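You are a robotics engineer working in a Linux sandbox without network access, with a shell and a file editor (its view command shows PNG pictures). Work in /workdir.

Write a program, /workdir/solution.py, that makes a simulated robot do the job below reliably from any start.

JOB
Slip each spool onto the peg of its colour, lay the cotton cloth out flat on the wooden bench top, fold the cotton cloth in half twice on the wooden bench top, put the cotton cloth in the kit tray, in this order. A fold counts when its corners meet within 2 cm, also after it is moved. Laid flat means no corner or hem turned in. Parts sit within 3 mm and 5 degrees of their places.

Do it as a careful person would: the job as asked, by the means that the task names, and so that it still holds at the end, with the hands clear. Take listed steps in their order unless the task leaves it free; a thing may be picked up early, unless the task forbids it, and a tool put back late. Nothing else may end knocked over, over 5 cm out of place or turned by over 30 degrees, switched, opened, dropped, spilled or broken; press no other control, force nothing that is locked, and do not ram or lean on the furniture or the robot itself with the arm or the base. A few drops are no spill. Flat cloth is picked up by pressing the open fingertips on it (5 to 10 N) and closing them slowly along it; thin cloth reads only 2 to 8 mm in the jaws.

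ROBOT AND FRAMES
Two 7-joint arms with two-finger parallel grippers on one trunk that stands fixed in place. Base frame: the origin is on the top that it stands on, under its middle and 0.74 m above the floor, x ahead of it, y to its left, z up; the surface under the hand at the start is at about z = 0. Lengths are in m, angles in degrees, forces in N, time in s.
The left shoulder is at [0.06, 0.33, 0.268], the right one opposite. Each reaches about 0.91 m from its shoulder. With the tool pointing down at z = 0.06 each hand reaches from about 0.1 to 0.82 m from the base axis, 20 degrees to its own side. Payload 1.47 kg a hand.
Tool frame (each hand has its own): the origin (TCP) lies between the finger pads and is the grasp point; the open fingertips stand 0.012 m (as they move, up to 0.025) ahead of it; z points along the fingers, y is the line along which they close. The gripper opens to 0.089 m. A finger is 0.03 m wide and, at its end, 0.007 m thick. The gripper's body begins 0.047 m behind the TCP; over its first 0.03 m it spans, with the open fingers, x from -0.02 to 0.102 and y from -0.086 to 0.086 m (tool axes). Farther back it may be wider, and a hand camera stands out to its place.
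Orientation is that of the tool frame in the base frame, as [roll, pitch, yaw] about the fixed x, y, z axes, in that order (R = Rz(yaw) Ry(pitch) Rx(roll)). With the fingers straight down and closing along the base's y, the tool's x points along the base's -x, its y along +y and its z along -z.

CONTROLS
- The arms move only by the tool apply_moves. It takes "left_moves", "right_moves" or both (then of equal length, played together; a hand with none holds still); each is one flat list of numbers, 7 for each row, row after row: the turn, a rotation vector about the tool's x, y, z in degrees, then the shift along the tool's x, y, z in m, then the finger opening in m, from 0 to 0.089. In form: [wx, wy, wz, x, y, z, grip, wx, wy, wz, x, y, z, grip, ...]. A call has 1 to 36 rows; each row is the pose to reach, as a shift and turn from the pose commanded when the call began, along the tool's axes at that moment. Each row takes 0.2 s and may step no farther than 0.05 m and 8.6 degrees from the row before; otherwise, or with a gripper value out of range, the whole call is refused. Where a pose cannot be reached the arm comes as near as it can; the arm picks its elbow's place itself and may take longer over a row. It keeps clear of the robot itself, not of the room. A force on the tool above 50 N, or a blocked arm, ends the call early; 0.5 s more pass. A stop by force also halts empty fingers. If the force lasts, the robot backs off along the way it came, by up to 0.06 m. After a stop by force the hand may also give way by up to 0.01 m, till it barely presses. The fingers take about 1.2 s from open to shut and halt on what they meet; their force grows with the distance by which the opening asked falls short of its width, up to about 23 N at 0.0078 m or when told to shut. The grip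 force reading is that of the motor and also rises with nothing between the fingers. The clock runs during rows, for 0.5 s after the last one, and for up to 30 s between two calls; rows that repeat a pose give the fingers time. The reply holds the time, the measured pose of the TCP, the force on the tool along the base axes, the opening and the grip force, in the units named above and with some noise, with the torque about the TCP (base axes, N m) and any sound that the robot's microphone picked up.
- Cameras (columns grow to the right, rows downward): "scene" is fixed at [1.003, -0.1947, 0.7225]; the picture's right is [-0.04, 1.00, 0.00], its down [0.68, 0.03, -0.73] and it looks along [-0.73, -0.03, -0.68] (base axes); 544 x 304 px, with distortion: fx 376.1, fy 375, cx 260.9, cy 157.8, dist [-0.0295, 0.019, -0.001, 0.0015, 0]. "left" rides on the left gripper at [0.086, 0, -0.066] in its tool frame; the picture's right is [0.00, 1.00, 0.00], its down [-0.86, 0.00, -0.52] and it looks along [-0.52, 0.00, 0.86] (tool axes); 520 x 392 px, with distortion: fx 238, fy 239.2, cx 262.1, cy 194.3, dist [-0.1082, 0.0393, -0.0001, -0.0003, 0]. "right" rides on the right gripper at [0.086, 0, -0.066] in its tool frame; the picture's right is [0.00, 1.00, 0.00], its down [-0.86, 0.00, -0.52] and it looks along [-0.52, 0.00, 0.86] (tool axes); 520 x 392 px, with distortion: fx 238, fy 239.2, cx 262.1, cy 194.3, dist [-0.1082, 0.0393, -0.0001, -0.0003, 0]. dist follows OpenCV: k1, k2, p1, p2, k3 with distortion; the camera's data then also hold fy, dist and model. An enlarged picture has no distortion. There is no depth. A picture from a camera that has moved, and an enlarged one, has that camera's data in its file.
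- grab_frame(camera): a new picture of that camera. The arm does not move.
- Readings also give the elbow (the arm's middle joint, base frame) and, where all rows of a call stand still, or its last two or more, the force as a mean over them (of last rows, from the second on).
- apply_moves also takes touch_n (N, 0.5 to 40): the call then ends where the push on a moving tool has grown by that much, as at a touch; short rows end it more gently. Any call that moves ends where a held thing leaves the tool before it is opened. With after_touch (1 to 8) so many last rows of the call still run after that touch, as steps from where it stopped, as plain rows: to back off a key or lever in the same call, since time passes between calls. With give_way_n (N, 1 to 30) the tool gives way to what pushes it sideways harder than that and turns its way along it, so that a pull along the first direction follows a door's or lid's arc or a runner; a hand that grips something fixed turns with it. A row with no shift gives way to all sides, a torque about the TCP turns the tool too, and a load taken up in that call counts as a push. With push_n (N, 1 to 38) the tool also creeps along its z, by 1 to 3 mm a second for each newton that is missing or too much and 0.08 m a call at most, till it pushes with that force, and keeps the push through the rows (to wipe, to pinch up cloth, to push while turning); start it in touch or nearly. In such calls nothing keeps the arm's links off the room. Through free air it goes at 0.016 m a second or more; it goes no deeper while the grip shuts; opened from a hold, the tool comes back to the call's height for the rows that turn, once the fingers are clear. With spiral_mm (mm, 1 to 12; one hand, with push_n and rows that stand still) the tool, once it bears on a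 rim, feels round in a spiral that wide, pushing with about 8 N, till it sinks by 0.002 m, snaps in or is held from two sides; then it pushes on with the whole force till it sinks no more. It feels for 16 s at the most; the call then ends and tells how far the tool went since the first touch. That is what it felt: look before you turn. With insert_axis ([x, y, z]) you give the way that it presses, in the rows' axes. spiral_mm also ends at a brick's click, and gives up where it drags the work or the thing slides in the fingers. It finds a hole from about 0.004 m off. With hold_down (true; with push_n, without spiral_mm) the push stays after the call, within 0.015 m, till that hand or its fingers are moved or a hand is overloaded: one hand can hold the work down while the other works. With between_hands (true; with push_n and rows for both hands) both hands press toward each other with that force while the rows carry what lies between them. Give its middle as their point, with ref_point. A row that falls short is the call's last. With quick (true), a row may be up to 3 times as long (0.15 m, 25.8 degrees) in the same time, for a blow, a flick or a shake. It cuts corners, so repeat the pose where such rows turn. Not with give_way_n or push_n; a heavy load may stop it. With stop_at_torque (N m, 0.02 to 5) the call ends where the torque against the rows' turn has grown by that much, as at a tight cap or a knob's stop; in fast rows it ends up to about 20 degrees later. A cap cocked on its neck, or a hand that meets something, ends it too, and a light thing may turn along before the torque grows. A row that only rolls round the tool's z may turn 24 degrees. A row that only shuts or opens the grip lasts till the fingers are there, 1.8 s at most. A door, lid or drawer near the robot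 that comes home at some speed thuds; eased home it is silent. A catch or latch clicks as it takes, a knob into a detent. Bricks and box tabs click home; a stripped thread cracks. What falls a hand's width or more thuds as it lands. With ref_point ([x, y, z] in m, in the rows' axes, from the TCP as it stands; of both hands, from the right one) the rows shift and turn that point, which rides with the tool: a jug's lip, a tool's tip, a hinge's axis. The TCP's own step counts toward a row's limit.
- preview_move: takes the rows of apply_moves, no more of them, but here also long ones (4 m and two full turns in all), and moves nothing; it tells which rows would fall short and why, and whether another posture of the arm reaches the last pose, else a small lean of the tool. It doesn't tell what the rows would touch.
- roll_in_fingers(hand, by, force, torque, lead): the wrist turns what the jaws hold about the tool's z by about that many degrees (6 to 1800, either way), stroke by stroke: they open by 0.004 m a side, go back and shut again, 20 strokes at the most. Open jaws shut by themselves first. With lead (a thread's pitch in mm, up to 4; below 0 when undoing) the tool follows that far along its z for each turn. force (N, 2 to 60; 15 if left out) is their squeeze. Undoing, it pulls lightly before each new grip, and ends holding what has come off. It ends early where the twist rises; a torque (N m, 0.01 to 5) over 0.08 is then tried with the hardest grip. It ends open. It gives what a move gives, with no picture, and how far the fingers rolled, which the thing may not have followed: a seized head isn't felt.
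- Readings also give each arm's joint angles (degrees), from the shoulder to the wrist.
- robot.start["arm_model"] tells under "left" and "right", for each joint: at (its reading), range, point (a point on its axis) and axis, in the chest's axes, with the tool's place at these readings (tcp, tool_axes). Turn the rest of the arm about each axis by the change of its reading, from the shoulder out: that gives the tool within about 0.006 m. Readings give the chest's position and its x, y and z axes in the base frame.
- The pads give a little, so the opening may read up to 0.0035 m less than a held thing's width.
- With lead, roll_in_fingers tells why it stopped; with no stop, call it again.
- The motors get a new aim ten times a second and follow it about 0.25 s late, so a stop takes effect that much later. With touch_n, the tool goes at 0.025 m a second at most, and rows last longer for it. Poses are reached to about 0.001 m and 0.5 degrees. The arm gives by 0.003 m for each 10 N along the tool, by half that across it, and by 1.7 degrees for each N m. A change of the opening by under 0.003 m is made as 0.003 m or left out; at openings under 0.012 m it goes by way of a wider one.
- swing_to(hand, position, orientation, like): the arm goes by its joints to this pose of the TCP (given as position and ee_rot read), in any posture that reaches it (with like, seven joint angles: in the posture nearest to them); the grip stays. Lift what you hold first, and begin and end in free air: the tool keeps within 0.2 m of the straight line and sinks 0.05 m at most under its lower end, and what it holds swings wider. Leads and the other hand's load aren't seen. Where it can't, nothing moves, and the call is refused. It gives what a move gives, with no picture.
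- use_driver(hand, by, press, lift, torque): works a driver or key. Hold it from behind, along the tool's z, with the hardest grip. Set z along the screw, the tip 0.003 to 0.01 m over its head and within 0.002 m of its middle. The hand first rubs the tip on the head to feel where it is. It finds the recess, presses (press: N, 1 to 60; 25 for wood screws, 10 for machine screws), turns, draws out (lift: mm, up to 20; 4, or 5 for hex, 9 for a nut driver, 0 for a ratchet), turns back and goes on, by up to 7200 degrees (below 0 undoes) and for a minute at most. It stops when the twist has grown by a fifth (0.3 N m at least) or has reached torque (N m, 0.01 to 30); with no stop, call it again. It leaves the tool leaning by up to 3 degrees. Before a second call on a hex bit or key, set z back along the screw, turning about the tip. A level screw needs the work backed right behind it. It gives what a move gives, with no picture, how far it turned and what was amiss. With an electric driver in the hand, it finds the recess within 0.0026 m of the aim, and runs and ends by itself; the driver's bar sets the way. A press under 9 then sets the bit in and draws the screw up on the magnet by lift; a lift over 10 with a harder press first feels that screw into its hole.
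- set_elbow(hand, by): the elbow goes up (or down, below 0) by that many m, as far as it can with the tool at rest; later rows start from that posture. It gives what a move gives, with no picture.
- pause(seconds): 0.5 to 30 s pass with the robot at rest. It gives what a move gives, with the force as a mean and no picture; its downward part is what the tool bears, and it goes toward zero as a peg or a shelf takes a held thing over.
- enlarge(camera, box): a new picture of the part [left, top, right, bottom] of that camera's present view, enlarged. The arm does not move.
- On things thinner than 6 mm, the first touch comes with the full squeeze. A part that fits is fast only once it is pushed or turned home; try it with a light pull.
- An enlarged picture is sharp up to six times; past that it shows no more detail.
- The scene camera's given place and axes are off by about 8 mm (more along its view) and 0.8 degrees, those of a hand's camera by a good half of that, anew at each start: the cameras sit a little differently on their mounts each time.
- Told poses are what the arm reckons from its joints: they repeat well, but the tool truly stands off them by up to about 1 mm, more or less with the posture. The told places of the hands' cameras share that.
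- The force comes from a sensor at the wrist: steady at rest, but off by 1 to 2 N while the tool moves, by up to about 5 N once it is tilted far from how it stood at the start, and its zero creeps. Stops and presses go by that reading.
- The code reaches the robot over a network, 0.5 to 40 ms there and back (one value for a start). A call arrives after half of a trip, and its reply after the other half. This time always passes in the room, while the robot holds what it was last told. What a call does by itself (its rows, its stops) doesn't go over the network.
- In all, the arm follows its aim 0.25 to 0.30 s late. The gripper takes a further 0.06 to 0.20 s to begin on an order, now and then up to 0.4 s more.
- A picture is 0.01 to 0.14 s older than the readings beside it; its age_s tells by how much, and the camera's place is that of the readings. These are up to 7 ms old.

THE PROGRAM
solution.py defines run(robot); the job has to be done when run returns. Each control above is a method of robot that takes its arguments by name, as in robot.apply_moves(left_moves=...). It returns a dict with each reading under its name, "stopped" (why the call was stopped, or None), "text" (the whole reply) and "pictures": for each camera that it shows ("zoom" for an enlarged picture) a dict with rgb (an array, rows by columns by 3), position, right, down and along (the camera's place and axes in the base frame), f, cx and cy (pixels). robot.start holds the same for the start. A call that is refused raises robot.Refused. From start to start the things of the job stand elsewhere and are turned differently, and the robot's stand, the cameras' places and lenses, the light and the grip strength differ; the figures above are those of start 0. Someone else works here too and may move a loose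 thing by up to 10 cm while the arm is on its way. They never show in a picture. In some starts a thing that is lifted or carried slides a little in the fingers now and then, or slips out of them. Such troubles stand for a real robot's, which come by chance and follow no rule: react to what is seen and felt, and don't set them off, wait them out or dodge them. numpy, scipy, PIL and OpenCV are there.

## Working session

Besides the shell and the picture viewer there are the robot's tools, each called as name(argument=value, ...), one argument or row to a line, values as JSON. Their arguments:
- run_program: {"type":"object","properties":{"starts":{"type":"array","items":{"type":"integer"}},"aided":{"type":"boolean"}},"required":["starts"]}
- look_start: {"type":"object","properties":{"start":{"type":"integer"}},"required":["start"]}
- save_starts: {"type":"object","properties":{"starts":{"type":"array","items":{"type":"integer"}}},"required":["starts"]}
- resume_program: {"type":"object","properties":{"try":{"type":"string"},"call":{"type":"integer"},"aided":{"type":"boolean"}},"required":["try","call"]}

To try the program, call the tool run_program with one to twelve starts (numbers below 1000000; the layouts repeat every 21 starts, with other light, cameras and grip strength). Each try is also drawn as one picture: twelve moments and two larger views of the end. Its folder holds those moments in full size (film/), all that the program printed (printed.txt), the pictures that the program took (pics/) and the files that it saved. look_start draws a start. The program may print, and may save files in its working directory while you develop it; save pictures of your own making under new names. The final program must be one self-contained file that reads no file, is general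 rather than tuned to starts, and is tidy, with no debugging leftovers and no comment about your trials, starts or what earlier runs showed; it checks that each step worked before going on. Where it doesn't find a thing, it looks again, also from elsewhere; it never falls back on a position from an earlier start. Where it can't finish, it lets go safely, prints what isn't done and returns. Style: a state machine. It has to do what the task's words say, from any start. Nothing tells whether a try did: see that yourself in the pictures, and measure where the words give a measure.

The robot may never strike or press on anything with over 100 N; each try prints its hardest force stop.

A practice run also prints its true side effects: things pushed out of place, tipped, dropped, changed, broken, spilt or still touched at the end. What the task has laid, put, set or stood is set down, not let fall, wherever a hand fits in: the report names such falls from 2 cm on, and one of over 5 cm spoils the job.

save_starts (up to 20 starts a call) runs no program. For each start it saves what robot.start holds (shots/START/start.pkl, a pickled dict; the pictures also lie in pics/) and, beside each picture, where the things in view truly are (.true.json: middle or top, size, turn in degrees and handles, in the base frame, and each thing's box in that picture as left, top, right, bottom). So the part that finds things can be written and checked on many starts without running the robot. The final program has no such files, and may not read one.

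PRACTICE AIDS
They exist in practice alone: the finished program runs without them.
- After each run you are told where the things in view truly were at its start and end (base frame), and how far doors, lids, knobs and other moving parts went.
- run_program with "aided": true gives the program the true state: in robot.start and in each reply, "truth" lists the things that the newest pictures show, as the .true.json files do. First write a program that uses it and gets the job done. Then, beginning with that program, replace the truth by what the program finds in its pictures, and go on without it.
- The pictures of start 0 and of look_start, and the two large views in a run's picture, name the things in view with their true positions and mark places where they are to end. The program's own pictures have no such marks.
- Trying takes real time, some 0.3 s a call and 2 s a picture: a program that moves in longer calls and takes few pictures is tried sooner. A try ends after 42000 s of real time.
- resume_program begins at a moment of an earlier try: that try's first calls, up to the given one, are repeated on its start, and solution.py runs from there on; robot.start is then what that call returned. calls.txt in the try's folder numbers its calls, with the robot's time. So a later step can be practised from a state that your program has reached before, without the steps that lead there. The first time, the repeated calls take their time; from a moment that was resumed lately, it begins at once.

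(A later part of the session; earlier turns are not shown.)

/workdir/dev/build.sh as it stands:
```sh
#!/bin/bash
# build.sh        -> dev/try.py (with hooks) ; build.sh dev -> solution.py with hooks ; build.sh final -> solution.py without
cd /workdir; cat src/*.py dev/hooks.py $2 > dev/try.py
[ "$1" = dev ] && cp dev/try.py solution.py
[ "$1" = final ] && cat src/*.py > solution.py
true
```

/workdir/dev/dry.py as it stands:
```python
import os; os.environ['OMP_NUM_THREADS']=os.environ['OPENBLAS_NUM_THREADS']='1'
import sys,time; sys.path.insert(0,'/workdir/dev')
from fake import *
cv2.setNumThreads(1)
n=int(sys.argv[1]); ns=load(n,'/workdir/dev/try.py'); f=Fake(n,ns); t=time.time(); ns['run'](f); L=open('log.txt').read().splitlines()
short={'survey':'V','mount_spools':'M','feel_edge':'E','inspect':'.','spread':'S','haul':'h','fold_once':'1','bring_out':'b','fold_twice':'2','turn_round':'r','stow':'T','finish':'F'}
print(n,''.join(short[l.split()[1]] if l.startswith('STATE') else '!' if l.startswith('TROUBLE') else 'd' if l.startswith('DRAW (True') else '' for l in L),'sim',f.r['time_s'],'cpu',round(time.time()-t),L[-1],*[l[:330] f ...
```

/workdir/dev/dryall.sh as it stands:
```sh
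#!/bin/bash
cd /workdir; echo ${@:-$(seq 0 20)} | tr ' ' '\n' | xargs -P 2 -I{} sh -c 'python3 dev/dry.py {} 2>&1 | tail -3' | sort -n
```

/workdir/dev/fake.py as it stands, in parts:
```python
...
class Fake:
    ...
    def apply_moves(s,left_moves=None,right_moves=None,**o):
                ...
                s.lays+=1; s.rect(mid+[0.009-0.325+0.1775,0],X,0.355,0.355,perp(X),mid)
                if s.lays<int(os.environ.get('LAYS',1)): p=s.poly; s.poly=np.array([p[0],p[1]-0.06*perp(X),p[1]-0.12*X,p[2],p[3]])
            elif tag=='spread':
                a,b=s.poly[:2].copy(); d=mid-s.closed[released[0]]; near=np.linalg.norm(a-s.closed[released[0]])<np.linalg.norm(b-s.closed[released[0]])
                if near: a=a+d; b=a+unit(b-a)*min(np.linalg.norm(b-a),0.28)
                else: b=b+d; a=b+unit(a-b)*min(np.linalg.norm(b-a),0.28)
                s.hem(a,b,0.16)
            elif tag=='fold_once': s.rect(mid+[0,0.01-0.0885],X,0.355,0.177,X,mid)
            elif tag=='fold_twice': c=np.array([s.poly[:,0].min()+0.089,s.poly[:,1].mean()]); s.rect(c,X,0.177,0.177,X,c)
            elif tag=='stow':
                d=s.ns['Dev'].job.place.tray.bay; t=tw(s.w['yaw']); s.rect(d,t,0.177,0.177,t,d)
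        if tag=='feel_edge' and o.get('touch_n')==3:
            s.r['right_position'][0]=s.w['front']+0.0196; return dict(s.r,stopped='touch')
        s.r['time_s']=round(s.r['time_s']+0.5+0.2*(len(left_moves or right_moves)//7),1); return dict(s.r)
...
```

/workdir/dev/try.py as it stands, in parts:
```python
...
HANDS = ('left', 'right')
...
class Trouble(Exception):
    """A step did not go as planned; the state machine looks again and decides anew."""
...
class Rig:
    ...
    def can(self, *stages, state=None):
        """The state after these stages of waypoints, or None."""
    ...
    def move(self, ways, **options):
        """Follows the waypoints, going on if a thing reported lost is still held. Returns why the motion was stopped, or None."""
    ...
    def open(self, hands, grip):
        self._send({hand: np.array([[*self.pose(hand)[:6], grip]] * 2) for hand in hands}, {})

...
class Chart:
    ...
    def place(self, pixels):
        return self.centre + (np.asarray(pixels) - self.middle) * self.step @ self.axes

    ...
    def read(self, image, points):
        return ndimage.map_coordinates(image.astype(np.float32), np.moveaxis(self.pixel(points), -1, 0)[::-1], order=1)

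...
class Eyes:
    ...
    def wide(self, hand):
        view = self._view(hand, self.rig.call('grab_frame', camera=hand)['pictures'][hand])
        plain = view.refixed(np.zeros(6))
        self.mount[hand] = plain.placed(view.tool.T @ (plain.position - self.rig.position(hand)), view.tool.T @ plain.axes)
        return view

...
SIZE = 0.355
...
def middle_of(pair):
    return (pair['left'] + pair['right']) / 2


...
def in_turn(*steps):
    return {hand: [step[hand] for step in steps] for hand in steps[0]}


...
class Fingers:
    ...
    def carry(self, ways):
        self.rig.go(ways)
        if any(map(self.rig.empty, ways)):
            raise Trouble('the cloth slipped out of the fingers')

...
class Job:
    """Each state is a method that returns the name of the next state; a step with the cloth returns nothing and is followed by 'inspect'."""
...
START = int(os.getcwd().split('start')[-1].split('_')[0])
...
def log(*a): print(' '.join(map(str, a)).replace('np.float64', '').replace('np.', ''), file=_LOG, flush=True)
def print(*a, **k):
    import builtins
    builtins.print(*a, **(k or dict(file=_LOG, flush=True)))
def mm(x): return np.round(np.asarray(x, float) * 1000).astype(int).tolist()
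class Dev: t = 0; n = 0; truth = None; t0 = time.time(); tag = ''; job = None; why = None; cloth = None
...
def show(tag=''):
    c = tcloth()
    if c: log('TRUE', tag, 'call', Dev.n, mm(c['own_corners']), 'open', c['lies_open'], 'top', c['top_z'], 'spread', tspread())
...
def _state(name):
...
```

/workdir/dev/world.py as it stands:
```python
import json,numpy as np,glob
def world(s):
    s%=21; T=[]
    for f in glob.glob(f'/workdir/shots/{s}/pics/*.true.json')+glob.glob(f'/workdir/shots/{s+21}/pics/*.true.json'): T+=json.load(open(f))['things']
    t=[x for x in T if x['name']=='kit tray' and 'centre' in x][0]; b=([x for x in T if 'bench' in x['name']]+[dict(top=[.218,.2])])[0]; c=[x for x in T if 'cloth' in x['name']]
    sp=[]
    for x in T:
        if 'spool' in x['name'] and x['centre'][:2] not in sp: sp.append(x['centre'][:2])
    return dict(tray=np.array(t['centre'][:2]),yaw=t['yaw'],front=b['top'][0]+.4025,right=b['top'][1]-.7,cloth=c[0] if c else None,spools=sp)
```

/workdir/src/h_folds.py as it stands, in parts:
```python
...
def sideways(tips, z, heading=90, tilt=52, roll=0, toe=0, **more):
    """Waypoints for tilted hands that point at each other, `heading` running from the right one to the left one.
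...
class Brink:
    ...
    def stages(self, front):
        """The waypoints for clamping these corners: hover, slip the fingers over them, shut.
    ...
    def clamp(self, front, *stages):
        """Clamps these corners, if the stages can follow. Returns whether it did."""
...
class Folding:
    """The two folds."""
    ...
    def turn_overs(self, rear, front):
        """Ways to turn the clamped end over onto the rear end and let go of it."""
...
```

```bash
cd /workdir; python3 dev/comp.py 035,036,037 2>&1 | cut -c1-210
```

```text
035_24 290 haul z [4, 22, 1, 2]    [355,354,353,354] [1,4,6,3] -> fold_once
035_27 105 haul z [1, 14, 4, 1]    [354,355,353,345] [3,3,1,1] -> fold_once
035_27 121 fold_o  c0-c1 [-6, -5] z1,15 |16| c2-c3 [2, -3] z4,1 |5|    [354,178,355,174] [2,1,0,2] -> bring_out
035_27 128 bring_  c0-c1 [-6, -5] z1,15 |16| c2-c3 [3, -3] z0,-6 |7|    [352,177,349,173] [3,1,0,2] -> fold_twice
035_27 142 fold_t [[-5,0,1],[-1,2,2],[2,-2,2],[3,1,7]] |10|    [174,178,176,175] [2,1,1,2] -> turn_round
035_27 152 turn_r [[5,0,1],[1,-2,2],[-2,1,2],[-6,0,6]] |12|    [175,178,177,178] [2,1,3,1] -> bring_out
035_27 159 bring_ [[2,0,-11],[2,-3,1],[-1,1,1],[-4,0,6]] |18|    [174,181,173,177] [3,1,4,1] -> stow
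035_27 175 stow [[-6,-1,12],[-1,0,12],[2,0,11],[4,2,11]] |10|    [167,185,153,175] [1,1,0,9] -> spread
035_27 259 haul z [1, 6, 1, 1]    [353,350,351,347] [5,5,1,2] -> fold_once
035_31 106 haul z [1, 1, 1, 10]    [350,353,352,348] [2,6,1,4] -> fold_once
035_31 122 fold_o  c0-c3 [-6, -5] z4,1 |8| c1-c2 [-8, -1] z5,4 |8|    [354,175,352,175] [2,1,1,1] -> bring_out
035_31 129 bring_  c0-c3 [-6, -4] z4,1 |8| c1-c2 [-8, -1] z5,-6 |14|    [351,174,356,174] [1,4,3,0] -> fold_twice
035_31 143 fold_t [[-3,-2,1],[4,0,3],[-3,1,3],[3,2,1]] |8|    [177,178,175,173] [2,2,1,2] -> turn_round
035_31 152 turn_r [[4,1,1],[-2,-1,3],[0,1,4],[-1,-3,1]] |7|    [173,174,176,178] [1,0,2,1] -> bring_out
035_31 159 bring_ [[4,2,-7],[-1,-1,0],[1,2,0],[-5,-4,-11]] |14|    [173,174,174,178] [1,2,2,1] -> stow
035_31 173 stow [[-5,4,9],[-1,1,8],[-3,2,7],[7,-8,19]] |20|    [177,182,178,175] [2,3,1,2] -> finish
035_34 136 haul z [1, 1, 4, 11]    [354,356,355,347] [8,3,0,1] -> fold_once
035_34 152 fold_o  c0-c1 [-3, -2] z2,1 |4| c2-c3 [5, 3] z1,13 |13|    [356,177,351,176] [7,1,1,1] -> bring_out
035_34 159 bring_  c0-c1 [-3, -1] z2,1 |3| c2-c3 [-7, 4] z-15,12 |28|    [353,177,350,175] [3,5,2,1] -> fold_twice
035_34 173 fold_t [[-2,-5,2],[2,-3,1],[-1,8,6],[-1,0,3]] |14|    [180,180,177,175] [1,2,3,4] -> turn_round
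035_34 182 turn_r [[3,4,2],[-1,3,1],[-2,-6,6],[1,0,3]] |12|    [177,174,178,179] [3,1,1,2] -> bring_out
035_34 189 bring_ [[1,5,-9],[-1,3,-9],[1,-6,5],[0,0,-8]] |18|    [174,174,180,180] [4,9,1,2] -> stow
035_34 199 stow [[2,2,9],[4,-1,10],[-2,-1,7],[-3,2,9]] |8|    [178,179,177,178] [1,2,0,1] -> finish
035_35 104 haul z [1, 1, 1, 1]    [351,354,352,349] [1,3,1,2] -> fold_once
035_35 120 fold_o  c0-c3 [-4, -2] z2,1 |5| c1-c2 [-5, 0] z3,1 |5|    [355,175,351,174] [3,0,2,1] -> bring_out
035_35 127 bring_  c0-c3 [-4, -3] z2,1 |5| c1-c2 [-3, 0] z2,-7 |9|    [352,176,355,174] [2,4,3,1] -> fold_twice
035_35 141 fold_t [[0,-2,2],[1,0,3],[-3,3,3],[4,0,1]] |8|    [174,179,176,172] [2,2,2,1] -> turn_round
035_35 150 turn_r [[1,2,2],[0,-1,3],[-1,0,3],[-2,0,1]] |4|    [175,174,175,178] [2,1,2,2] -> bring_out
035_35 157 bring_ [[2,2,-6],[1,0,-3],[0,0,-3],[-1,0,-5]] |4|    [176,173,172,179] [1,1,2,2] -> stow
035_35 171 stow [[-2,0,8],[-2,-1,7],[0,0,7],[4,1,9]] |7|    [178,184,176,173] [2,3,2,3] -> finish
035_37 102 haul z [1, 1, 1, 1]    [355,350,352,354] [4,6,0,3] -> fold_once
035_37 118 fold_o  c0-c3 [-10, -4] z1,1 |11| c1-c2 [-3, -5] z2,1 |6|    [354,176,354,176] [2,1,2,2] -> bring_out
035_37 125 bring_  c0-c3 [-10, -5] z1,1 |11| c1-c2 [-2, -6] z1,-6 |9|    [355,176,356,175] [1,2,2,2] -> fold_twice
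035_37 139 fold_t [[-3,-4,1],[0,-1,2],[-3,4,4],[6,1,1]] |10|    [175,180,176,174] [1,2,2,1] -> turn_round
035_37 148 turn_r [[4,3,1],[0,0,2],[1,-4,3],[-6,-1,1]] |11|    [175,176,177,177] [1,0,0,1] -> bring_out
035_37 155 bring_ [[4,4,0],[1,1,1],[2,-3,2],[-5,-1,0]] |10|    [173,175,177,178] [1,0,1,1] -> stow
035_37 169 stow [[-3,5,10],[-3,1,9],[5,-4,8],[2,-2,11]] |12|    [164,187,158,176] [4,3,1,6] -> spread
035_39 151 haul z [1, 4, 1, 1]    [354,354,359,353] [1,4,3,3] -> fold_once
035_39 163 fold_o  c2-c3 [-3, 0] z1,2 |3| c0-c1 [5, 1] z2,1 |5|    [360,177,354,178] [4,3,1,6] -> bring_out
035_39 170 bring_  c2-c3 [-3, 1] z1,2 |3| c0-c1 [5, 2] z-1,-1 |5|    [360,177,355,178] [5,3,0,5] -> fold_twice
035_39 184 fold_t [[2,-4,2],[4,-1,6],[-5,2,1],[-2,2,2]] |11|    [178,177,177,180] [1,2,1,7] -> turn_round
035_39 193 turn_r [[-2,3,2],[-6,1,7],[6,-2,1],[3,-2,2]] |14|    [174,181,179,178] [1,7,1,2] -> bring_out
035_39 200 bring_ [[-1,4,1],[-6,2,7],[4,-2,-9],[3,-2,-1]] |19|    [173,182,175,177] [3,5,1,2] -> stow
035_39 214 stow [[2,4,8],[4,3,7],[-2,-7,9],[-5,-1,8]] |12|    [178,183,181,174] [2,3,4,4] -> finish
035_40 104 haul z [1, 4, 1, 1]    [352,354,353,350] [2,6,0,4] -> fold_once
035_40 116 fold_o  c0-c3 [-9, -5] z3,2 |10| c1-c2 [-10, -2] z6,1 |11|    [359,175,348,177] [4,1,1,2] -> bring_out
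035_40 123 bring_  c0-c3 [-8, -5] z3,2 |9| c1-c2 [-9, -2] z6,-7 |16|    [352,176,356,174] [2,4,2,1] -> fold_twice
035_40 137 fold_t [[-4,-3,2],[1,0,3],[-4,2,3],[5,2,1]] |10|    [176,179,175,176] [1,2,3,1] -> turn_round
035_40 146 turn_r [[4,2,2],[-1,0,3],[2,-1,3],[-4,-2,1]] |9|    [174,176,176,179] [2,0,1,1] -> bring_out
035_40 153 bring_ [[5,3,0],[-1,0,2],[2,0,2],[-4,-1,0]] |10|    [173,177,177,179] [2,1,1,1] -> stow
035_40 167 stow [[-2,1,9],[0,0,8],[-3,1,7],[7,0,9]] |10|    [179,182,180,179] [2,2,4,3] -> finish
035_62 115 haul z [1, 10, 1, 1]    [355,354,352,348] [4,4,0,0] -> fold_once
035_62 131 fold_o  c0-c3 [-10, -2] z1,1 |10| c1-c2 [-10, -2] z11,4 |12|    [362,175,350,175] [4,2,1,1] -> bring_out
035_62 138 bring_  c0-c3 [-10, -3] z1,1 |10| c1-c2 [-11, -2] z11,-5 |20|    [352,175,355,174] [1,4,2,0] -> fold_twice
035_62 152 fold_t [[1,-3,1],[-3,0,2],[-11,5,2],[11,0,1]] |23|    [181,181,176,175] [1,2,1,7] -> turn_round
035_62 161 turn_r [[-1,3,1],[2,0,2],[9,-4,2],[-11,1,1]] |21|    [175,175,181,181] [2,6,2,2] -> bring_out
035_62 168 bring_ [[-1,3,1],[2,0,2],[9,-4,2],[-11,1,1]] |21|    [176,175,181,181] [2,5,1,2] -> stow
035_62 182 stow [[4,0,8],[-4,1,8],[-9,-1,7],[9,-1,10]] |18|    [177,183,177,175] [2,1,1,1] -> finish
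036_42 181 haul z [1, 1, 1, 1]    [354,351,356,353] [7,5,1,3] -> fold_once
036_42 197 fold_o  c2-c3 [-6, -2] z2,1 |6| c0-c1 [0, 6] z1,1 |6|    [356,176,353,176] [6,8,1,3] -> bring_out
036_42 204 bring_  c2-c3 [-6, -2] z2,1 |6| c0-c1 [1, 5] z-8,-8 |5|    [351,177,355,175] [7,9,1,2] -> fold_twice
036_42 223 fold_t  c2-c3 [-7, -1] z2,1 |7| c0-c1 [2, 7] z-7,-9 |8|    [350,177,352,176] [7,5,2,2] -> fold_twice
036_42 237 fold_t [[1,8,4],[6,1,12],[-6,-5,1],[0,-3,1]] |17|    [178,177,175,176] [4,1,1,3] -> turn_round
036_42 247 turn_r [[-4,-3,4],[-5,-2,12],[8,2,2],[2,1,1]] |17|    [175,177,178,176] [1,3,3,1] -> bring_out
036_42 254 bring_ [[-3,-2,5],[-1,-3,9],[5,5,-8],[0,2,-6]] |20|    [173,177,174,178] [3,4,4,1] -> stow
036_42 270 stow [[3,-2,7],[-3,2,7],[-1,1,10],[0,-1,11]] |7|    [176,183,180,177] [3,5,5,0] -> finish
036_43 141 haul z [1, 2, 2, 1]    [352,355,355,347] [5,5,3,1] -> fold_once
036_43 157 fold_o  c2-c3 [-6, -2] z1,2 |6| c0-c1 [7, -4] z1,1 |8|    [358,176,354,176] [0,3,1,6] -> bring_out
036_43 164 bring_  c2-c3 [-6, -2] z1,2 |6| c0-c1 [7, -3] z-1,-1 |8|    [356,175,353,176] [0,3,0,7] -> fold_twice
036_43 179 fold_t [[-2,-3,3],[3,1,4],[-2,1,1],[1,3,2]] |7|    [176,177,176,173] [2,3,2,1] -> turn_round
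036_43 188 turn_r [[2,3,3],[-3,1,4],[3,-1,1],[-1,-2,2]] |7|    [177,175,177,177] [2,2,2,2] -> bring_out
036_43 195 bring_ [[3,4,-3],[-1,1,2],[-2,-1,-13],[0,-2,-3]] |15|    [174,175,174,177] [4,2,2,2] -> stow
036_43 209 stow [[-2,3,7],[0,8,7],[2,-8,11],[1,-2,10]] |17|    [162,182,183,183] [2,3,5,3] -> finish
036_49 99 haul z [1, 1, 1, 1]    [353,352,352,347] [5,3,0,2] -> fold_once
036_49 115 fold_o  c0-c3 [-9, -2] z1,1 |9| c1-c2 [-9, -2] z2,1 |9|    [360,176,348,174] [6,1,1,1] -> bring_out
036_49 122 bring_  c0-c3 [-9, -2] z1,1 |9| c1-c2 [-5, -1] z2,-11 |14|    [351,175,355,173] [2,6,1,0] -> fold_twice
036_49 136 fold_t [[-5,-1,2],[5,-2,3],[-3,3,8],[4,1,1]] |11|    [173,180,178,173] [2,3,2,1] -> turn_round
036_49 145 turn_r [[8,-1,2],[-3,2,3],[-2,-1,9],[-2,-1,1]] |12|    [173,175,178,178] [1,1,2,2] -> bring_out
036_49 152 bring_ [[7,0,-3],[-3,1,3],[-2,-1,10],[-2,-2,-2]] |16|    [173,175,175,179] [2,3,2,2] -> stow
036_49 166 stow [[-5,3,8],[1,-1,8],[1,0,7],[3,-4,9]] |11|    [174,182,181,177] [1,4,3,1] -> finish
036_50 101 haul z [1, 1, 1, 1]    [350,353,350,342] [3,7,2,2] -> fold_once
036_50 113 fold_o  c0-c3 [-10, -4] z5,3 |11| c1-c2 [-7, -1] z3,1 |7|    [355,176,348,173] [5,1,1,1] -> bring_out
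036_50 120 bring_  c0-c3 [-9, -5] z5,3 |10| c1-c2 [-5, -1] z2,-7 |10|    [349,175,353,173] [2,5,2,0] -> fold_twice
036_50 134 fold_t [[-4,-2,2],[4,-2,3],[-4,1,3],[5,3,1]] |10|    [176,179,176,170] [3,3,1,1] -> turn_round
036_50 143 turn_r [[5,0,2],[-2,2,3],[0,1,3],[-4,-3,1]] |10|    [173,174,174,178] [1,1,1,2] -> bring_out
036_50 150 bring_ [[5,0,-4],[-2,1,2],[1,1,3],[-4,-4,-2]] |10|    [173,174,172,178] [2,0,1,2] -> stow
036_50 164 stow [[-1,4,9],[0,0,8],[-1,2,7],[1,-4,10]] |8|    [175,183,178,174] [2,3,1,2] -> finish
036_51 184 haul z [1, 1, 1, 6]    [355,351,355,354] [3,3,2,0] -> fold_once
036_51 200 fold_o  c2-c3 [-5, -2] z1,1 |5| c0-c1 [-1, 3] z1,2 |3|    [357,174,352,175] [2,0,1,4] -> bring_out
036_51 207 bring_  c2-c3 [-5, -3] z1,1 |6| c0-c1 [-3, 3] z-11,-5 |7|    [352,176,345,175] [2,2,2,3] -> fold_twice
036_51 224 fold_t [[-23,126,10],[9,151,7],[4,-142,1],[9,-136,1]] |293|    area 0.274 cut 0 None -> spread
036_54 117 haul z [1, 9, 1, 1]    [354,355,354,349] [2,5,1,3] -> fold_once
036_54 129 fold_o  c0-c3 [-5, -4] z2,1 |6| c1-c2 [-7, 2] z10,1 |12|    [357,176,352,176] [4,0,1,1] -> bring_out
036_54 136 bring_  c0-c3 [-5, -4] z2,1 |6| c1-c2 [-5, 1] z10,-8 |19|    [352,175,356,175] [4,5,2,0] -> fold_twice
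036_54 150 fold_t [[-2,-3,1],[1,-1,3],[-4,1,4],[3,1,1]] |8|    [178,181,178,174] [2,3,1,2] -> turn_round
036_54 159 turn_r [[3,2,1],[-1,1,3],[2,-1,4],[-3,-2,1]] |7|    [176,174,178,179] [1,1,2,1] -> bring_out
036_54 166 bring_ [[2,2,-4],[-1,0,-2],[3,-1,0],[-3,-2,-3]] |7|    [176,174,177,180] [1,2,2,1] -> stow
036_54 180 stow [[-1,1,9],[-2,1,8],[-2,2,7],[4,-3,10]] |8|    [178,184,176,174] [2,3,1,0] -> finish
037_64 134 haul z [1, 8, 1, 1]    [354,353,353,349] [3,6,1,1] -> fold_once
037_64 146 fold_o  c0-c3 [-12, -11] z17,9 |18| c1-c2 [-9, -1] z10,1 |13|    [358,176,351,176] [3,2,1,0] -> bring_out
037_64 153 bring_  c0-c3 [-11, -11] z17,9 |17| c1-c2 [-7, 0] z10,-8 |19|    [353,176,353,174] [2,5,1,1] -> fold_twice
037_64 168 fold_t [[-2,-5,1],[-3,-4,1],[-8,-2,2],[14,11,2]] |26|    [174,179,171,173] [3,1,2,2] -> turn_round
037_64 177 turn_r [[4,4,1],[4,3,2],[6,3,2],[-13,-11,2]] |24|    [177,174,177,179] [1,0,2,2] -> bring_out
037_64 184 bring_ [[4,5,-5],[4,4,-4],[6,4,-4],[-12,-11,0]] |24|    [177,173,172,179] [3,1,2,2] -> stow
037_64 198 stow [[-5,4,9],[-4,5,8],[-4,7,7],[11,-14,10]] |26|    [180,181,176,177] [3,2,2,3] -> finish
037_65 135 haul z [1, 4, 1, 1]    [355,352,355,350] [5,3,2,2] -> fold_once
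037_65 151 fold_o  c0-c3 [-3, -2] z4,3 |4| c1-c2 [-6, -1] z7,5 |6|    [359,175,347,177] [5,2,1,4] -> bring_out
037_65 158 bring_  c0-c3 [-4, -1] z4,3 |4| c1-c2 [-5, -1] z6,-4 |11|    [355,175,353,175] [3,1,2,2] -> fold_twice
037_65 172 fold_t [[1,-3,2],[0,0,2],[-6,3,2],[5,-1,1]] |12|    [177,180,178,173] [1,2,1,5] -> turn_round
037_65 181 turn_r [[0,2,2],[1,0,2],[4,-2,2],[-3,1,1]] |8|    [178,173,178,181] [1,3,2,2] -> bring_out
037_65 188 bring_ [[-1,2,0],[1,0,1],[4,-2,1],[-4,1,0]] |9|    [179,173,178,181] [0,3,2,2] -> stow
037_65 202 stow [[1,0,9],[-2,0,8],[-3,0,7],[5,0,10]] |9|    [175,183,179,176] [1,2,2,1] -> finish
037_66 250 haul z [1, 11, 1, 1]    [355,351,352,355] [5,6,3,3] -> fold_once
037_66 262 fold_o  c0-c3 [-7, 8] z1,1 |11| c1-c2 [-10, 0] z1,7 |12|    [364,177,353,174] [4,2,1,9] -> bring_out
037_66 269 bring_  c0-c3 [-7, 8] z1,1 |11| c1-c2 [-10, 1] z-3,6 |13|    [363,176,356,173] [3,3,0,8] -> fold_twice
037_66 283 fold_t [[-3,3,1],[4,2,9],[-6,2,1],[4,-5,1]] |13|    [176,178,175,174] [1,3,1,5] -> turn_round
037_66 292 turn_r [[5,-3,1],[-11,1,9],[8,-2,1],[-1,5,1]] |21|    [174,176,179,176] [2,5,2,1] -> bring_out
037_66 299 bring_ [[4,-3,-7],[-10,0,9],[8,-2,0],[-1,4,0]] |21|    [172,176,178,177] [0,5,1,2] -> stow
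037_67 126 haul z [1, 1, 4, 15]    [357,355,358,349] [6,5,0,1] -> fold_once
037_67 138 fold_o  c0-c1 [-4, 1] z1,1 |4| c2-c3 [9, -3] z1,16 |18|    [355,168,352,179] [6,8,1,5] -> bring_out
037_67 145 bring_  c0-c1 [-4, 0] z2,1 |4| c2-c3 [6, -2] z-8,16 |25|    [353,171,349,178] [6,8,1,4] -> fold_twice
037_67 159 fold_t [[2,-3,2],[5,-3,1],[-7,3,7],[-1,2,1]] |15|    [177,179,179,177] [0,2,6,5] -> turn_round
037_67 168 turn_r [[-1,2,2],[-4,3,1],[3,-1,7],[1,-3,1]] |10|    [179,177,177,178] [7,1,1,1] -> bring_out
037_67 175 bring_ [[-1,2,-7],[-4,2,-7],[5,-1,-3],[1,-4,-8]] |10|    [179,177,173,178] [9,2,1,1] -> stow
037_67 189 stow [[3,2,12],[7,2,12],[-4,0,7],[-4,-2,13]] |12|    [174,182,176,180] [3,1,4,2] -> finish
037_68 161 haul z [1, 5, 1, 3]    [357,352,355,346] [2,4,1,2] -> fold_once
037_68 177 fold_o  c2-c3 [1, -10] z3,6 |10| c0-c1 [-1, 0] z2,1 |1|    [356,177,353,175] [4,1,15,4] -> spread
037_68 227 haul z [1, 1, 1, 1]    [357,353,356,353] [5,5,1,2] -> fold_once
037_68 239 fold_o  c2-c3 [-4, 1] z1,1 |4| c0-c1 [8, -2] z1,1 |8|    [360,178,356,173] [3,3,15,5] -> spread
037_72 119 haul z [1, 1, 1, 10]    [353,355,356,348] [5,2,1,0] -> fold_once
037_72 135 fold_o  c0-c1 [-9, 1] z1,1 |9| c2-c3 [13, 6] z1,12 |18|    [361,176,352,177] [6,1,0,3] -> bring_out
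037_72 142 bring_  c0-c1 [-8, 1] z1,1 |8| c2-c3 [11, 6] z-8,11 |23|    [353,177,354,175] [2,1,1,2] -> fold_twice
037_72 156 fold_t [[3,-2,1],[11,-3,1],[-11,4,7],[-4,1,1]] |24|    [178,176,181,173] [1,0,1,5] -> turn_round
037_72 165 turn_r [[-3,2,1],[-10,4,1],[7,-4,6],[5,-2,1]] |19|    [178,172,177,176] [1,3,0,0] -> bring_out
037_72 172 bring_ [[-2,2,1],[-10,3,1],[8,-3,5],[5,-2,-2]] |19|    [179,172,176,175] [1,4,1,1] -> stow
037_72 186 stow [[4,2,9],[10,4,9],[-9,-5,7],[-6,-3,8]] |21|    [178,170,183,176] [2,3,1,3] -> finish
037_73 135 haul z [1, 1, 1, 13]    [352,351,353,351] [3,4,0,3] -> fold_once
037_73 151 fold_o  c0-c3 [-7, -3] z4,1 |8| c1-c2 [-9, -1] z6,1 |10|    [359,175,352,176] [2,1,2,0] -> bring_out
037_73 158 bring_  c0-c3 [-7, -4] z4,1 |9| c1-c2 [-9, -1] z6,1 |10|    [359,176,357,174] [2,2,2,1] -> bring_out
037_73 165 bring_  c0-c3 [-7, -3] z4,1 |8| c1-c2 [-6, -1] z5,-8 |14|    [352,175,356,174] [1,5,2,0] -> fold_twice
037_73 179 fold_t [[-1,-3,1],[3,-1,2],[-6,2,4],[6,0,1]] |13|    [174,180,174,174] [1,2,1,4] -> turn_round
037_73 188 turn_r [[5,0,1],[0,-1,3],[-1,2,3],[-2,-2,1]] |7|    [175,177,178,177] [1,2,2,1] -> bring_out
037_73 195 bring_ [[5,1,-3],[1,-1,1],[0,2,1],[-4,-4,-9]] |12|    [176,177,175,178] [2,1,2,2] -> stow
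037_73 209 stow [[-2,2,9],[0,0,8],[-1,3,7],[3,-5,16]] |13|    [176,182,175,176] [2,2,1,1] -> finish
037_75 109 haul z [1, 9, 1, 1]    [353,355,352,350] [4,7,1,2] -> fold_once
037_75 121 fold_o  c0-c3 [-11, -2] z1,1 |11| c1-c2 [-8, -3] z10,1 |12|    [357,177,357,173] [6,2,14,1] -> bring_out
037_75 128 bring_  c0-c3 [-11, -2] z1,1 |11| c1-c2 [-5, -3] z9,-8 |18|    [355,175,355,175] [4,4,7,2] -> fold_twice
037_75 142 fold_t [[3,-3,2],[-5,-1,1],[-12,5,2],[13,-1,1]] |26|    [179,180,179,173] [0,2,0,7] -> turn_round
037_75 151 turn_r [[-2,2,2],[6,-1,1],[9,-5,3],[-12,2,1]] |22|    [178,174,179,180] [0,4,1,1] -> bring_out
037_75 158 bring_ [[-2,3,1],[6,0,-1],[9,-3,2],[-12,1,1]] |21|    [178,174,179,180] [0,4,1,1] -> stow
037_75 172 stow [[4,2,29],[-6,0,30],[-9,1,14],[10,-2,30]] |25|    [161,180,170,181] [1,2,2,0] -> finish
037_78 171 haul z [1, 3, 1, 1]    [355,353,353,351] [5,2,1,2] -> fold_once
037_78 187 fold_o  c0-c3 [-7, -1] z2,1 |7| c1-c2 [-7, 0] z4,2 |7|    [361,176,353,175] [5,13,1,1] -> bring_out
037_78 195 bring_  c0-c3 [-8, -1] z2,1 |8| c1-c2 [-5, 1] z4,-4 |9|    [351,176,357,174] [3,15,2,0] -> haul
037_78 257 haul z [1, 3, 1, 1]    [353,352,352,352] [0,3,1,2] -> fold_once
037_78 273 fold_o  c0-c3 [-7, 0] z2,1 |7| c1-c2 [-6, -1] z4,1 |7|    [356,176,352,176] [3,1,1,2] -> bring_out
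037_78 281 bring_  c0-c3 [-7, 0] z2,1 |7| c1-c2 [-4, 0] z2,-6 |9|    [351,176,355,175] [1,4,2,1] -> fold_twice
037_78 295 fold_t [[-1,-1,2],[-1,-1,3],[-5,2,3],[6,0,1]] |11|    [174,180,178,173] [1,2,1,1] -> turn_round
037_78 305 turn_r [[2,0,2],[1,1,3],[2,-1,3],[-5,1,1]] |8|    [179,174,178,179] [2,1,2,2] -> bring_out
037_78 312 bring_ [[1,0,-4],[1,0,-2],[3,0,-1],[-5,0,-3]] |8|    [179,173,175,180] [2,1,2,2] -> stow
037_78 328 stow [[2,1,8],[0,1,9],[1,0,10],[-1,0,7]] |4|    [172,175,174,184] [3,2,2,2] -> finish
037_80 122 haul z [1, 1, 3, 1]    [353,353,354,347] [3,2,1,3] -> fold_once
037_80 138 fold_o  c0-c1 [-2, 0] z2,1 |2| c2-c3 [4, -3] z1,3 |5|    [355,176,350,177] [4,1,1,2] -> bring_out
037_80 145 bring_  c0-c1 [-1, 0] z2,1 |1| c2-c3 [0, -2] z-12,-1 |11|    [348,176,352,175] [4,6,2,1] -> fold_twice
037_80 159 fold_t [[0,0,2],[1,0,1],[-2,1,7],[2,0,3]] |7|    [178,179,180,173] [1,2,2,1] -> turn_round
037_80 168 turn_r [[1,0,1],[0,0,1],[2,0,8],[-2,0,3]] |7|    [181,174,178,180] [3,2,2,1] -> bring_out
037_80 175 bring_ [[0,0,-6],[-1,0,-6],[2,0,1],[-1,0,-1]] |8|    [179,171,176,177] [2,1,2,1] -> stow
037_80 190 stow [[1,1,8],[0,-2,9],[0,2,7],[-1,1,7]] |4|    [179,182,174,175] [2,2,0,2] -> finish
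```

```bash
cd /workdir; python3 dev/stats.py 035 036 037 | grep F2 | cut -c1-200; cat > /tmp/ll.py <<'EOF'
import glob,re,numpy as np
rows=[]
for f in sorted(glob.glob('/workdir/runs/03[3-7]*/log.txt')):
    L=open(f).read().splitlines(); last=None
    for i,l in enumerate(L):
        if l.startswith('STATE') and l.split()[1]!='inspect': last=l.split()[1]
        if l.startswith('SEEN inspect2') and "'corners'" in l and last in('fold_twice','turn_round') and L[i+1].startswith('TRUE'):
            C=np.array(eval(re.search(r'(\[\[.*\]\])',L[i+1]).group(1)),float); S=np.array(eval(re.search(r"'corners', (\[\[.*?\]\])",l).group(1)),float)
            k=np.linalg.norm(S-C[:,:2].mean(0),axis=1).argmin(); a,b=S[k-1]-S[k],S[(k+1)%4]-S[k]
            if abs(a[0])<abs(b[0]): a,b=b,a; far=S[(k+2)%4]-S[k-1]
            else: far=S[(k+2)%4]-S[(k+1)%4]
            la,lb=np.linalg.norm(a),np.linalg.norm(b)
            if la>200: continue
            u=(C[:,:2]-S[k])@(a/la); v=(C[:,:2]-S[k])@(b/lb)
            rows.append((last,round(np.ptp(u)),f[14:25],round(la),round(np.linalg.norm(far)),round(lb),np.sort(u).round().astype(int).tolist(),np.sort(v).round().astype(int).tolist()))
for r in sorted(rows): print(*r)
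EOF
python3 /tmp/ll.py
```

```text
035 27       F2 drag [[0, 0], [-2, -3]] rear-seen [[-5, 0], [1, 5]] front [[591, -218, -6], [594, -221, 0]] land-seen [[3, 1], [2, -2]]
035 31       F2 drag [[0, 0], [0, 0]] rear-seen [[-2, -4], [4, 0]] front [[638, -145, 5], [646, -144, -6]] land-seen [[5, -2], [-2, -1]]
035 34       F2 drag [[-1, 0], [0, 1]] rear-seen [[-1, -1], [2, 0]] front [[635, -137, -15], [642, -141, 12]] land-seen [[-1, 12], [-1, 4]]
035 35       F2 drag [[7, -2], [7, -3]] rear-seen [[-4, -4], [0, -1]] front [[640, -145, 2], [643, -145, -7]] land-seen [[4, -4], [0, -1]]
035 37       F2 drag [[0, 0], [-1, 0]] rear-seen [[-2, -2], [8, 3]] front [[644, -147, 1], [646, -141, -6]] land-seen [[1, 1], [-2, 6]]
035 39       F2 drag [[-4, 0], [-4, 1]] rear-seen [[-1, 1], [2, 0]] front [[639, -143, -1], [644, -141, -1]] land-seen [[4, -2], [2, -5]]
035 40       F2 drag [[-1, 0], [0, 0]] rear-seen [[-1, -7], [7, -2]] front [[638, -145, 6], [647, -143, -7]] land-seen [[3, -4], [-2, -2]]
035 62       F2 drag [[11, -4], [11, -4]] rear-seen [[-4, -1], [6, 2]] front [[633, -145, 11], [644, -143, -5]] land-seen [[3, -2], [-5, 3]]
036 42       F2 drag [[0, 0], [-1, 1]] rear-seen [[-3, 0], [4, 1]] front [[637, -361, -9], [639, -354, -7]] land-seen [[9, 6], [4, 13]]
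036 43       F2 drag [[-3, -1], [-6, -1]] rear-seen [[0, 5], [6, 7]] front [[638, -144, -1], [645, -147, -1]] land-seen [[2, 4], [-3, 0]]
036 49       F2 drag [[-1, 0], [-1, 0]] rear-seen [[-1, -3], [8, -1]] front [[639, -205, 2], [644, -204, -11]] land-seen [[8, -4], [0, 1]]
036 50       F2 drag [[-1, -1], [-1, -1]] rear-seen [[-4, -4], [5, 1]] front [[641, -145, 2], [646, -144, -7]] land-seen [[3, -5], [-5, -2]]
036 51       F2 drag [[188, 252], [188, 255]] rear-seen [[0, -1], [5, 2]] front [[644, -141, -11], [647, -144, -5]] land-seen [[161, 519], [193, 544]]
036 54       F2 drag [[0, -1], [0, -1]] rear-seen [[-3, 1], [2, 5]] front [[637, -144, 10], [642, -145, -8]] land-seen [[0, 2], [-5, 4]]
037 64       F2 drag [[-1, -3], [4, 2]] rear-seen [[4, 0], [15, 11]] front [[638, -146, 10], [645, -146, -8]] land-seen [[2, -2], [-3, 0]]
037 65       F2 drag [[4, -2], [4, -1]] rear-seen [[-1, 1], [3, 2]] front [[638, -146, 6], [643, -145, -4]] land-seen [[2, 2], [-4, 5]]
037 66       F2 drag [[0, 0], [0, 0]] rear-seen [[1, 3], [8, -5]] front [[632, -145, -3], [642, -146, 6]] land-seen [[8, 2], [-2, 2]]
037 67       F2 drag [[1, 0], [0, 0]] rear-seen [[-1, 4], [3, 4]] front [[639, -136, 16], [645, -138, -8]] land-seen [[-3, 9], [-9, 10]]
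037 72       F2 drag [[14, -4], [14, -4]] rear-seen [[-3, -1], [5, -2]] front [[633, -146, 11], [644, -140, -8]] land-seen [[4, -2], [-3, 1]]
037 73       F2 drag [[0, 0], [0, 0]] rear-seen [[0, -4], [7, -1]] front [[637, -161, 5], [643, -160, -8]] land-seen [[4, -2], [-5, 1]]
037 75       F2 drag [[9, -2], [8, -2]] rear-seen [[-1, -1], [10, 1]] front [[638, -140, 9], [643, -137, -8]] land-seen [[0, -1], [-7, 5]]
037 78       F2 drag [[0, 0], [0, 1]] rear-seen [[-1, -3], [6, -3]] front [[592, -206, 2], [596, -206, -6]] land-seen [[-1, -3], [-5, 0]]
037 80       F2 drag [[0, 0], [0, 0]] rear-seen [[-2, 0], [-1, 0]] front [[641, -145, -12], [641, -143, -1]] land-seen [[-4, 1], [0, 0]]
fold_twice 4 035_start34 180 177 174 [4, 5, 5, 8] [-3, -1, 2, 10]
fold_twice 4 037_start80 177 180 173 [-1, 1, 2, 3] [-1, -1, -1, 0]
fold_twice 5 036_start43 176 176 173 [-1, -1, 2, 4] [-2, 2, 2, 4]
fold_twice 7 034_start30 174 177 174 [-1, 3, 4, 6] [2, 2, 3, 4]
fold_twice 7 035_start31 177 175 174 [0, 0, 6, 7] [-3, -1, 0, 1]
fold_twice 7 035_start35 174 176 172 [-5, -2, -1, 2] [-5, -3, -3, 0]
fold_twice 7 036_start54 177 178 174 [0, 2, 5, 7] [0, 2, 4, 4]
fold_twice 8 034_start23 175 175 177 [-4, -2, 4, 4] [2, 4, 5, 6]
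fold_twice 8 035_start27 173 176 175 [-5, -1, 2, 3] [-1, 1, 2, 3]
fold_twice 9 035_start37 175 176 174 [-2, -2, 1, 7] [-4, -1, 1, 4]
fold_twice 9 035_start39 178 177 180 [-1, 2, 6, 8] [-3, 0, 3, 3]
fold_twice 9 035_start40 177 175 176 [0, 0, 5, 9] [-6, -3, -1, -1]
fold_twice 9 036_start50 176 176 171 [-1, -1, 7, 8] [-5, -5, -2, 0]
fold_twice 10 033_start29 177 180 175 [-3, 2, 4, 7] [-1, 0, 1, 3]
fold_twice 10 036_start49 174 178 173 [1, 3, 10, 11] [-2, -1, 1, 3]
fold_twice 10 037_start66 175 174 174 [-2, 1, 8, 8] [-5, 2, 2, 3]
fold_twice 11 037_start65 177 178 174 [-2, 4, 5, 9] [-1, 1, 2, 5]
fold_twice 11 037_start78 175 178 173 [0, 4, 4, 11] [-3, -3, -2, 0]
fold_twice 12 036_start42 178 175 176 [-2, 4, 5, 10] [1, 3, 7, 14]
fold_twice 12 037_start67 178 179 177 [-1, 5, 8, 11] [1, 1, 6, 7]
fold_twice 12 037_start73 174 173 174 [2, 7, 11, 14] [-3, -1, 0, 2]
fold_twice 22 035_start62 181 176 174 [-1, 7, 11, 21] [0, 2, 3, 7]
fold_twice 22 037_start64 173 171 174 [1, 6, 7, 23] [-3, -2, 0, 13]
fold_twice 22 037_start72 178 180 173 [-5, 2, 9, 17] [-2, 0, 3, 6]
fold_twice 25 037_start75 179 179 174 [-1, 6, 14, 24] [-1, 1, 1, 7]
fold_twice 37 034_start33 176 176 173 [-1, 0, 1, 37] [-5, 3, 4, 33]
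turn_round 3 035_start35 175 174 173 [-2, -1, 0, 1] [-1, 1, 1, 2]
turn_round 4 035_start34 177 177 174 [-2, 0, 2, 2] [-1, 0, 3, 9]
turn_round 4 037_start80 178 181 173 [-2, -1, 0, 2] [-2, -2, -2, -2]
turn_round 6 035_start31 175 174 174 [-3, 1, 2, 3] [-1, -1, 1, 3]
turn_round 6 036_start43 177 177 176 [1, 2, 5, 7] [-3, 0, 1, 3]
turn_round 6 036_start54 178 177 174 [-1, 0, 3, 5] [-2, -1, 1, 2]
turn_round 7 037_start65 179 178 173 [1, 4, 5, 8] [-3, -1, -1, 1]
turn_round 7 037_start67 177 179 177 [-4, -2, 0, 3] [-3, -2, 1, 3]
turn_round 7 037_start73 177 174 178 [-3, 2, 3, 4] [0, 2, 3, 4]
turn_round 7 037_start78 178 179 173 [-2, -2, -1, 5] [1, 2, 2, 3]
turn_round 8 035_start40 176 174 176 [0, 2, 5, 8] [0, 2, 3, 4]
turn_round 9 034_start23 168 178 177 [-4, 4, 4, 6] [1, 1, 2, 5]
turn_round 9 034_start30 161 180 175 [-10, -7, -4, -2] [-1, 2, 2, 2]
turn_round 9 036_start50 174 173 174 [-2, 3, 5, 7] [0, 0, 1, 5]
turn_round 10 033_start29 178 180 176 [-6, 2, 3, 4] [0, 1, 1, 1]
turn_round 10 035_start37 177 175 176 [-1, 2, 3, 9] [-2, 1, 2, 5]
turn_round 11 035_start27 177 175 177 [-1, 3, 6, 10] [-2, -1, -1, 1]
turn_round 11 036_start49 177 173 175 [-6, 4, 4, 5] [-1, 0, 2, 2]
turn_round 12 035_start39 179 174 181 [3, 6, 10, 14] [2, 4, 8, 8]
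turn_round 12 036_start42 178 175 177 [-2, 3, 9, 10] [3, 5, 9, 10]
turn_round 18 037_start64 177 177 174 [-3, -1, -1, 15] [-2, -1, -1, 14]
turn_round 18 037_start72 176 178 173 [-3, -1, 7, 14] [-3, -1, 2, 4]
turn_round 19 037_start66 179 174 176 [1, 4, 10, 20] [-3, 1, 4, 5]
turn_round 20 035_start62 181 176 175 [1, 8, 11, 21] [-3, -1, 0, 3]
turn_round 22 037_start75 179 178 174 [0, 3, 11, 21] [-3, -1, -1, 3]
turn_round 33 034_start33 171 176 177 [-2, 2, 3, 31] [5, 6, 12, 39]
```

```bash
cd /workdir; cat > /tmp/x.py <<'EOF'

MAX_REAL = 3700
PATH_A = list(Folding.TURN_OVER)
PATH_B = PATH_A[:5] + [(0.56, 0.162), (0.7, 0.138), (0.82, 0.108), (0.94, 0.056), (1, 0.0195)]
def snap(self, tag, hands=('right',)):
    for h in hands: self.place.eyes.wide(h)
    show('MID ' + tag)
def _fold_twice(self):
    fo, rig = self.folding, self.rig; rear, front = self.ends
    n = Dev.trial = getattr(Dev, 'trial', 0) + 1
    name = 'AB'[(START + n) % 2]; Folding.TURN_OVER = PATH_A if name == 'A' else PATH_B
    trial = n <= 2 and time.time() - Dev.t0 < 2300
    for path, release in fo.turn_overs(rear, front):
        if self.brink.clamp(front, path, release):
            log('TRIAL', n, name, 'rear', {h: mm(x) for h, x in rear.items()})
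            snap(self, f'{name} clamp')
            for a, b in ((0, 4), (4, 6), (6, 7), (7, 8), (8, 9), (9, 10)) if trial else ((0, 8), (8, 10)):
                self.fingers.carry({h: path[h][a:b] for h in HANDS})
                snap(self, f'{name} k={Folding.TURN_OVER[b - 1][0]}', HANDS if b in (8, 9) else ('right',))
            if not trial:
                rig.move(release); self.place.cloth_at = middle_of(rear) + [SIZE / 4, 0]; self.folds = 2
                return None
            hover, enter, shut = self.brink.stages(front)
            tips = self.brink.tips(front); last = {h: np.array(path[h][-1]['p'][:2]) - np.array(path[h][0]['p'][:2]) + tips[h] for h in HANDS}
            back = [sideways({h: tips[h] + k * (last[h] - tips[h]) for h in HANDS}, z, tilt=52 + 12 * np.sin(np.pi * k) - 4 * k, roll=180 * k, toe=6 * (1 - k), grip=0.0, step=0.025)
                    for k, z in ((0.94, 0.04), (0.82, 0.075), (0.65, 0.12), (0.5, 0.16), (0.35, 0.145), (0.2, 0.105), (0.06, 0.045), (0.003, 0.012))]
            back = in_turn(*back)
            self.fingers.carry(back if rig.can(back) else {h: path[h][-2::-1] for h in HANDS})
            rig.move({h: [dict(grip=0.03), dict(enter[h][0], step=0.012), hover[h]] for h in HANDS})
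            return 'inspect'
    raise Trouble('there is no way to make the second fold')
Job.fold_twice = _fold_twice
_state('fold_twice')
EOF
dev/build.sh x /tmp/x.py; python3 - <<'EOF'
s=open('/workdir/dev/fake.py').read()
s=s.replace("elif tag=='fold_twice': c=","elif tag=='fold_twice' and mid[0]>s.w['front']-0.1: pass\n            elif tag=='fold_twice': c=")
open('/workdir/dev/fake.py','w').write(s)
EOF
time dev/dryall.sh 97 85 88 2; grep -n "TRIAL\|MID" /tmp/start88/log.txt | head
```

```text
2 VMME.S.h.1.b.2.2.2.r.b.T.F sim 357.7 cpu 38 The job is done.
85 VMME.S.h.1.b.2.2.2.r.b.T.F sim 365.4 cpu 37 The job is done.
88 VMME.S.h.1.b.2.2.2.r.b.T.F sim 356.7 cpu 35 The job is done.
97 VMME.S.h.1.b.2.2.2.r.b.T.F sim 363.0 cpu 36 The job is done.
162:TRIAL 1 B rear {'right': [291, -148], 'left': [291, 28]}
197:TRIAL 2 A rear {'right': [290, -148], 'left': [290, 28]}
232:TRIAL 3 B rear {'right': [289, -148], 'left': [289, 28]}
real	1m16.231s
user	2m22.730s
sys	0m3.148s
```

```bash
cd /workdir; dev/build.sh dev /tmp/x.py; rm -rf /tmp/src_038; cp -r src /tmp/src_038; cp /tmp/x.py dev/e38.py; python3 -c "compile(open('solution.py').read(),'s','exec')"
```

```text
(no output)
```

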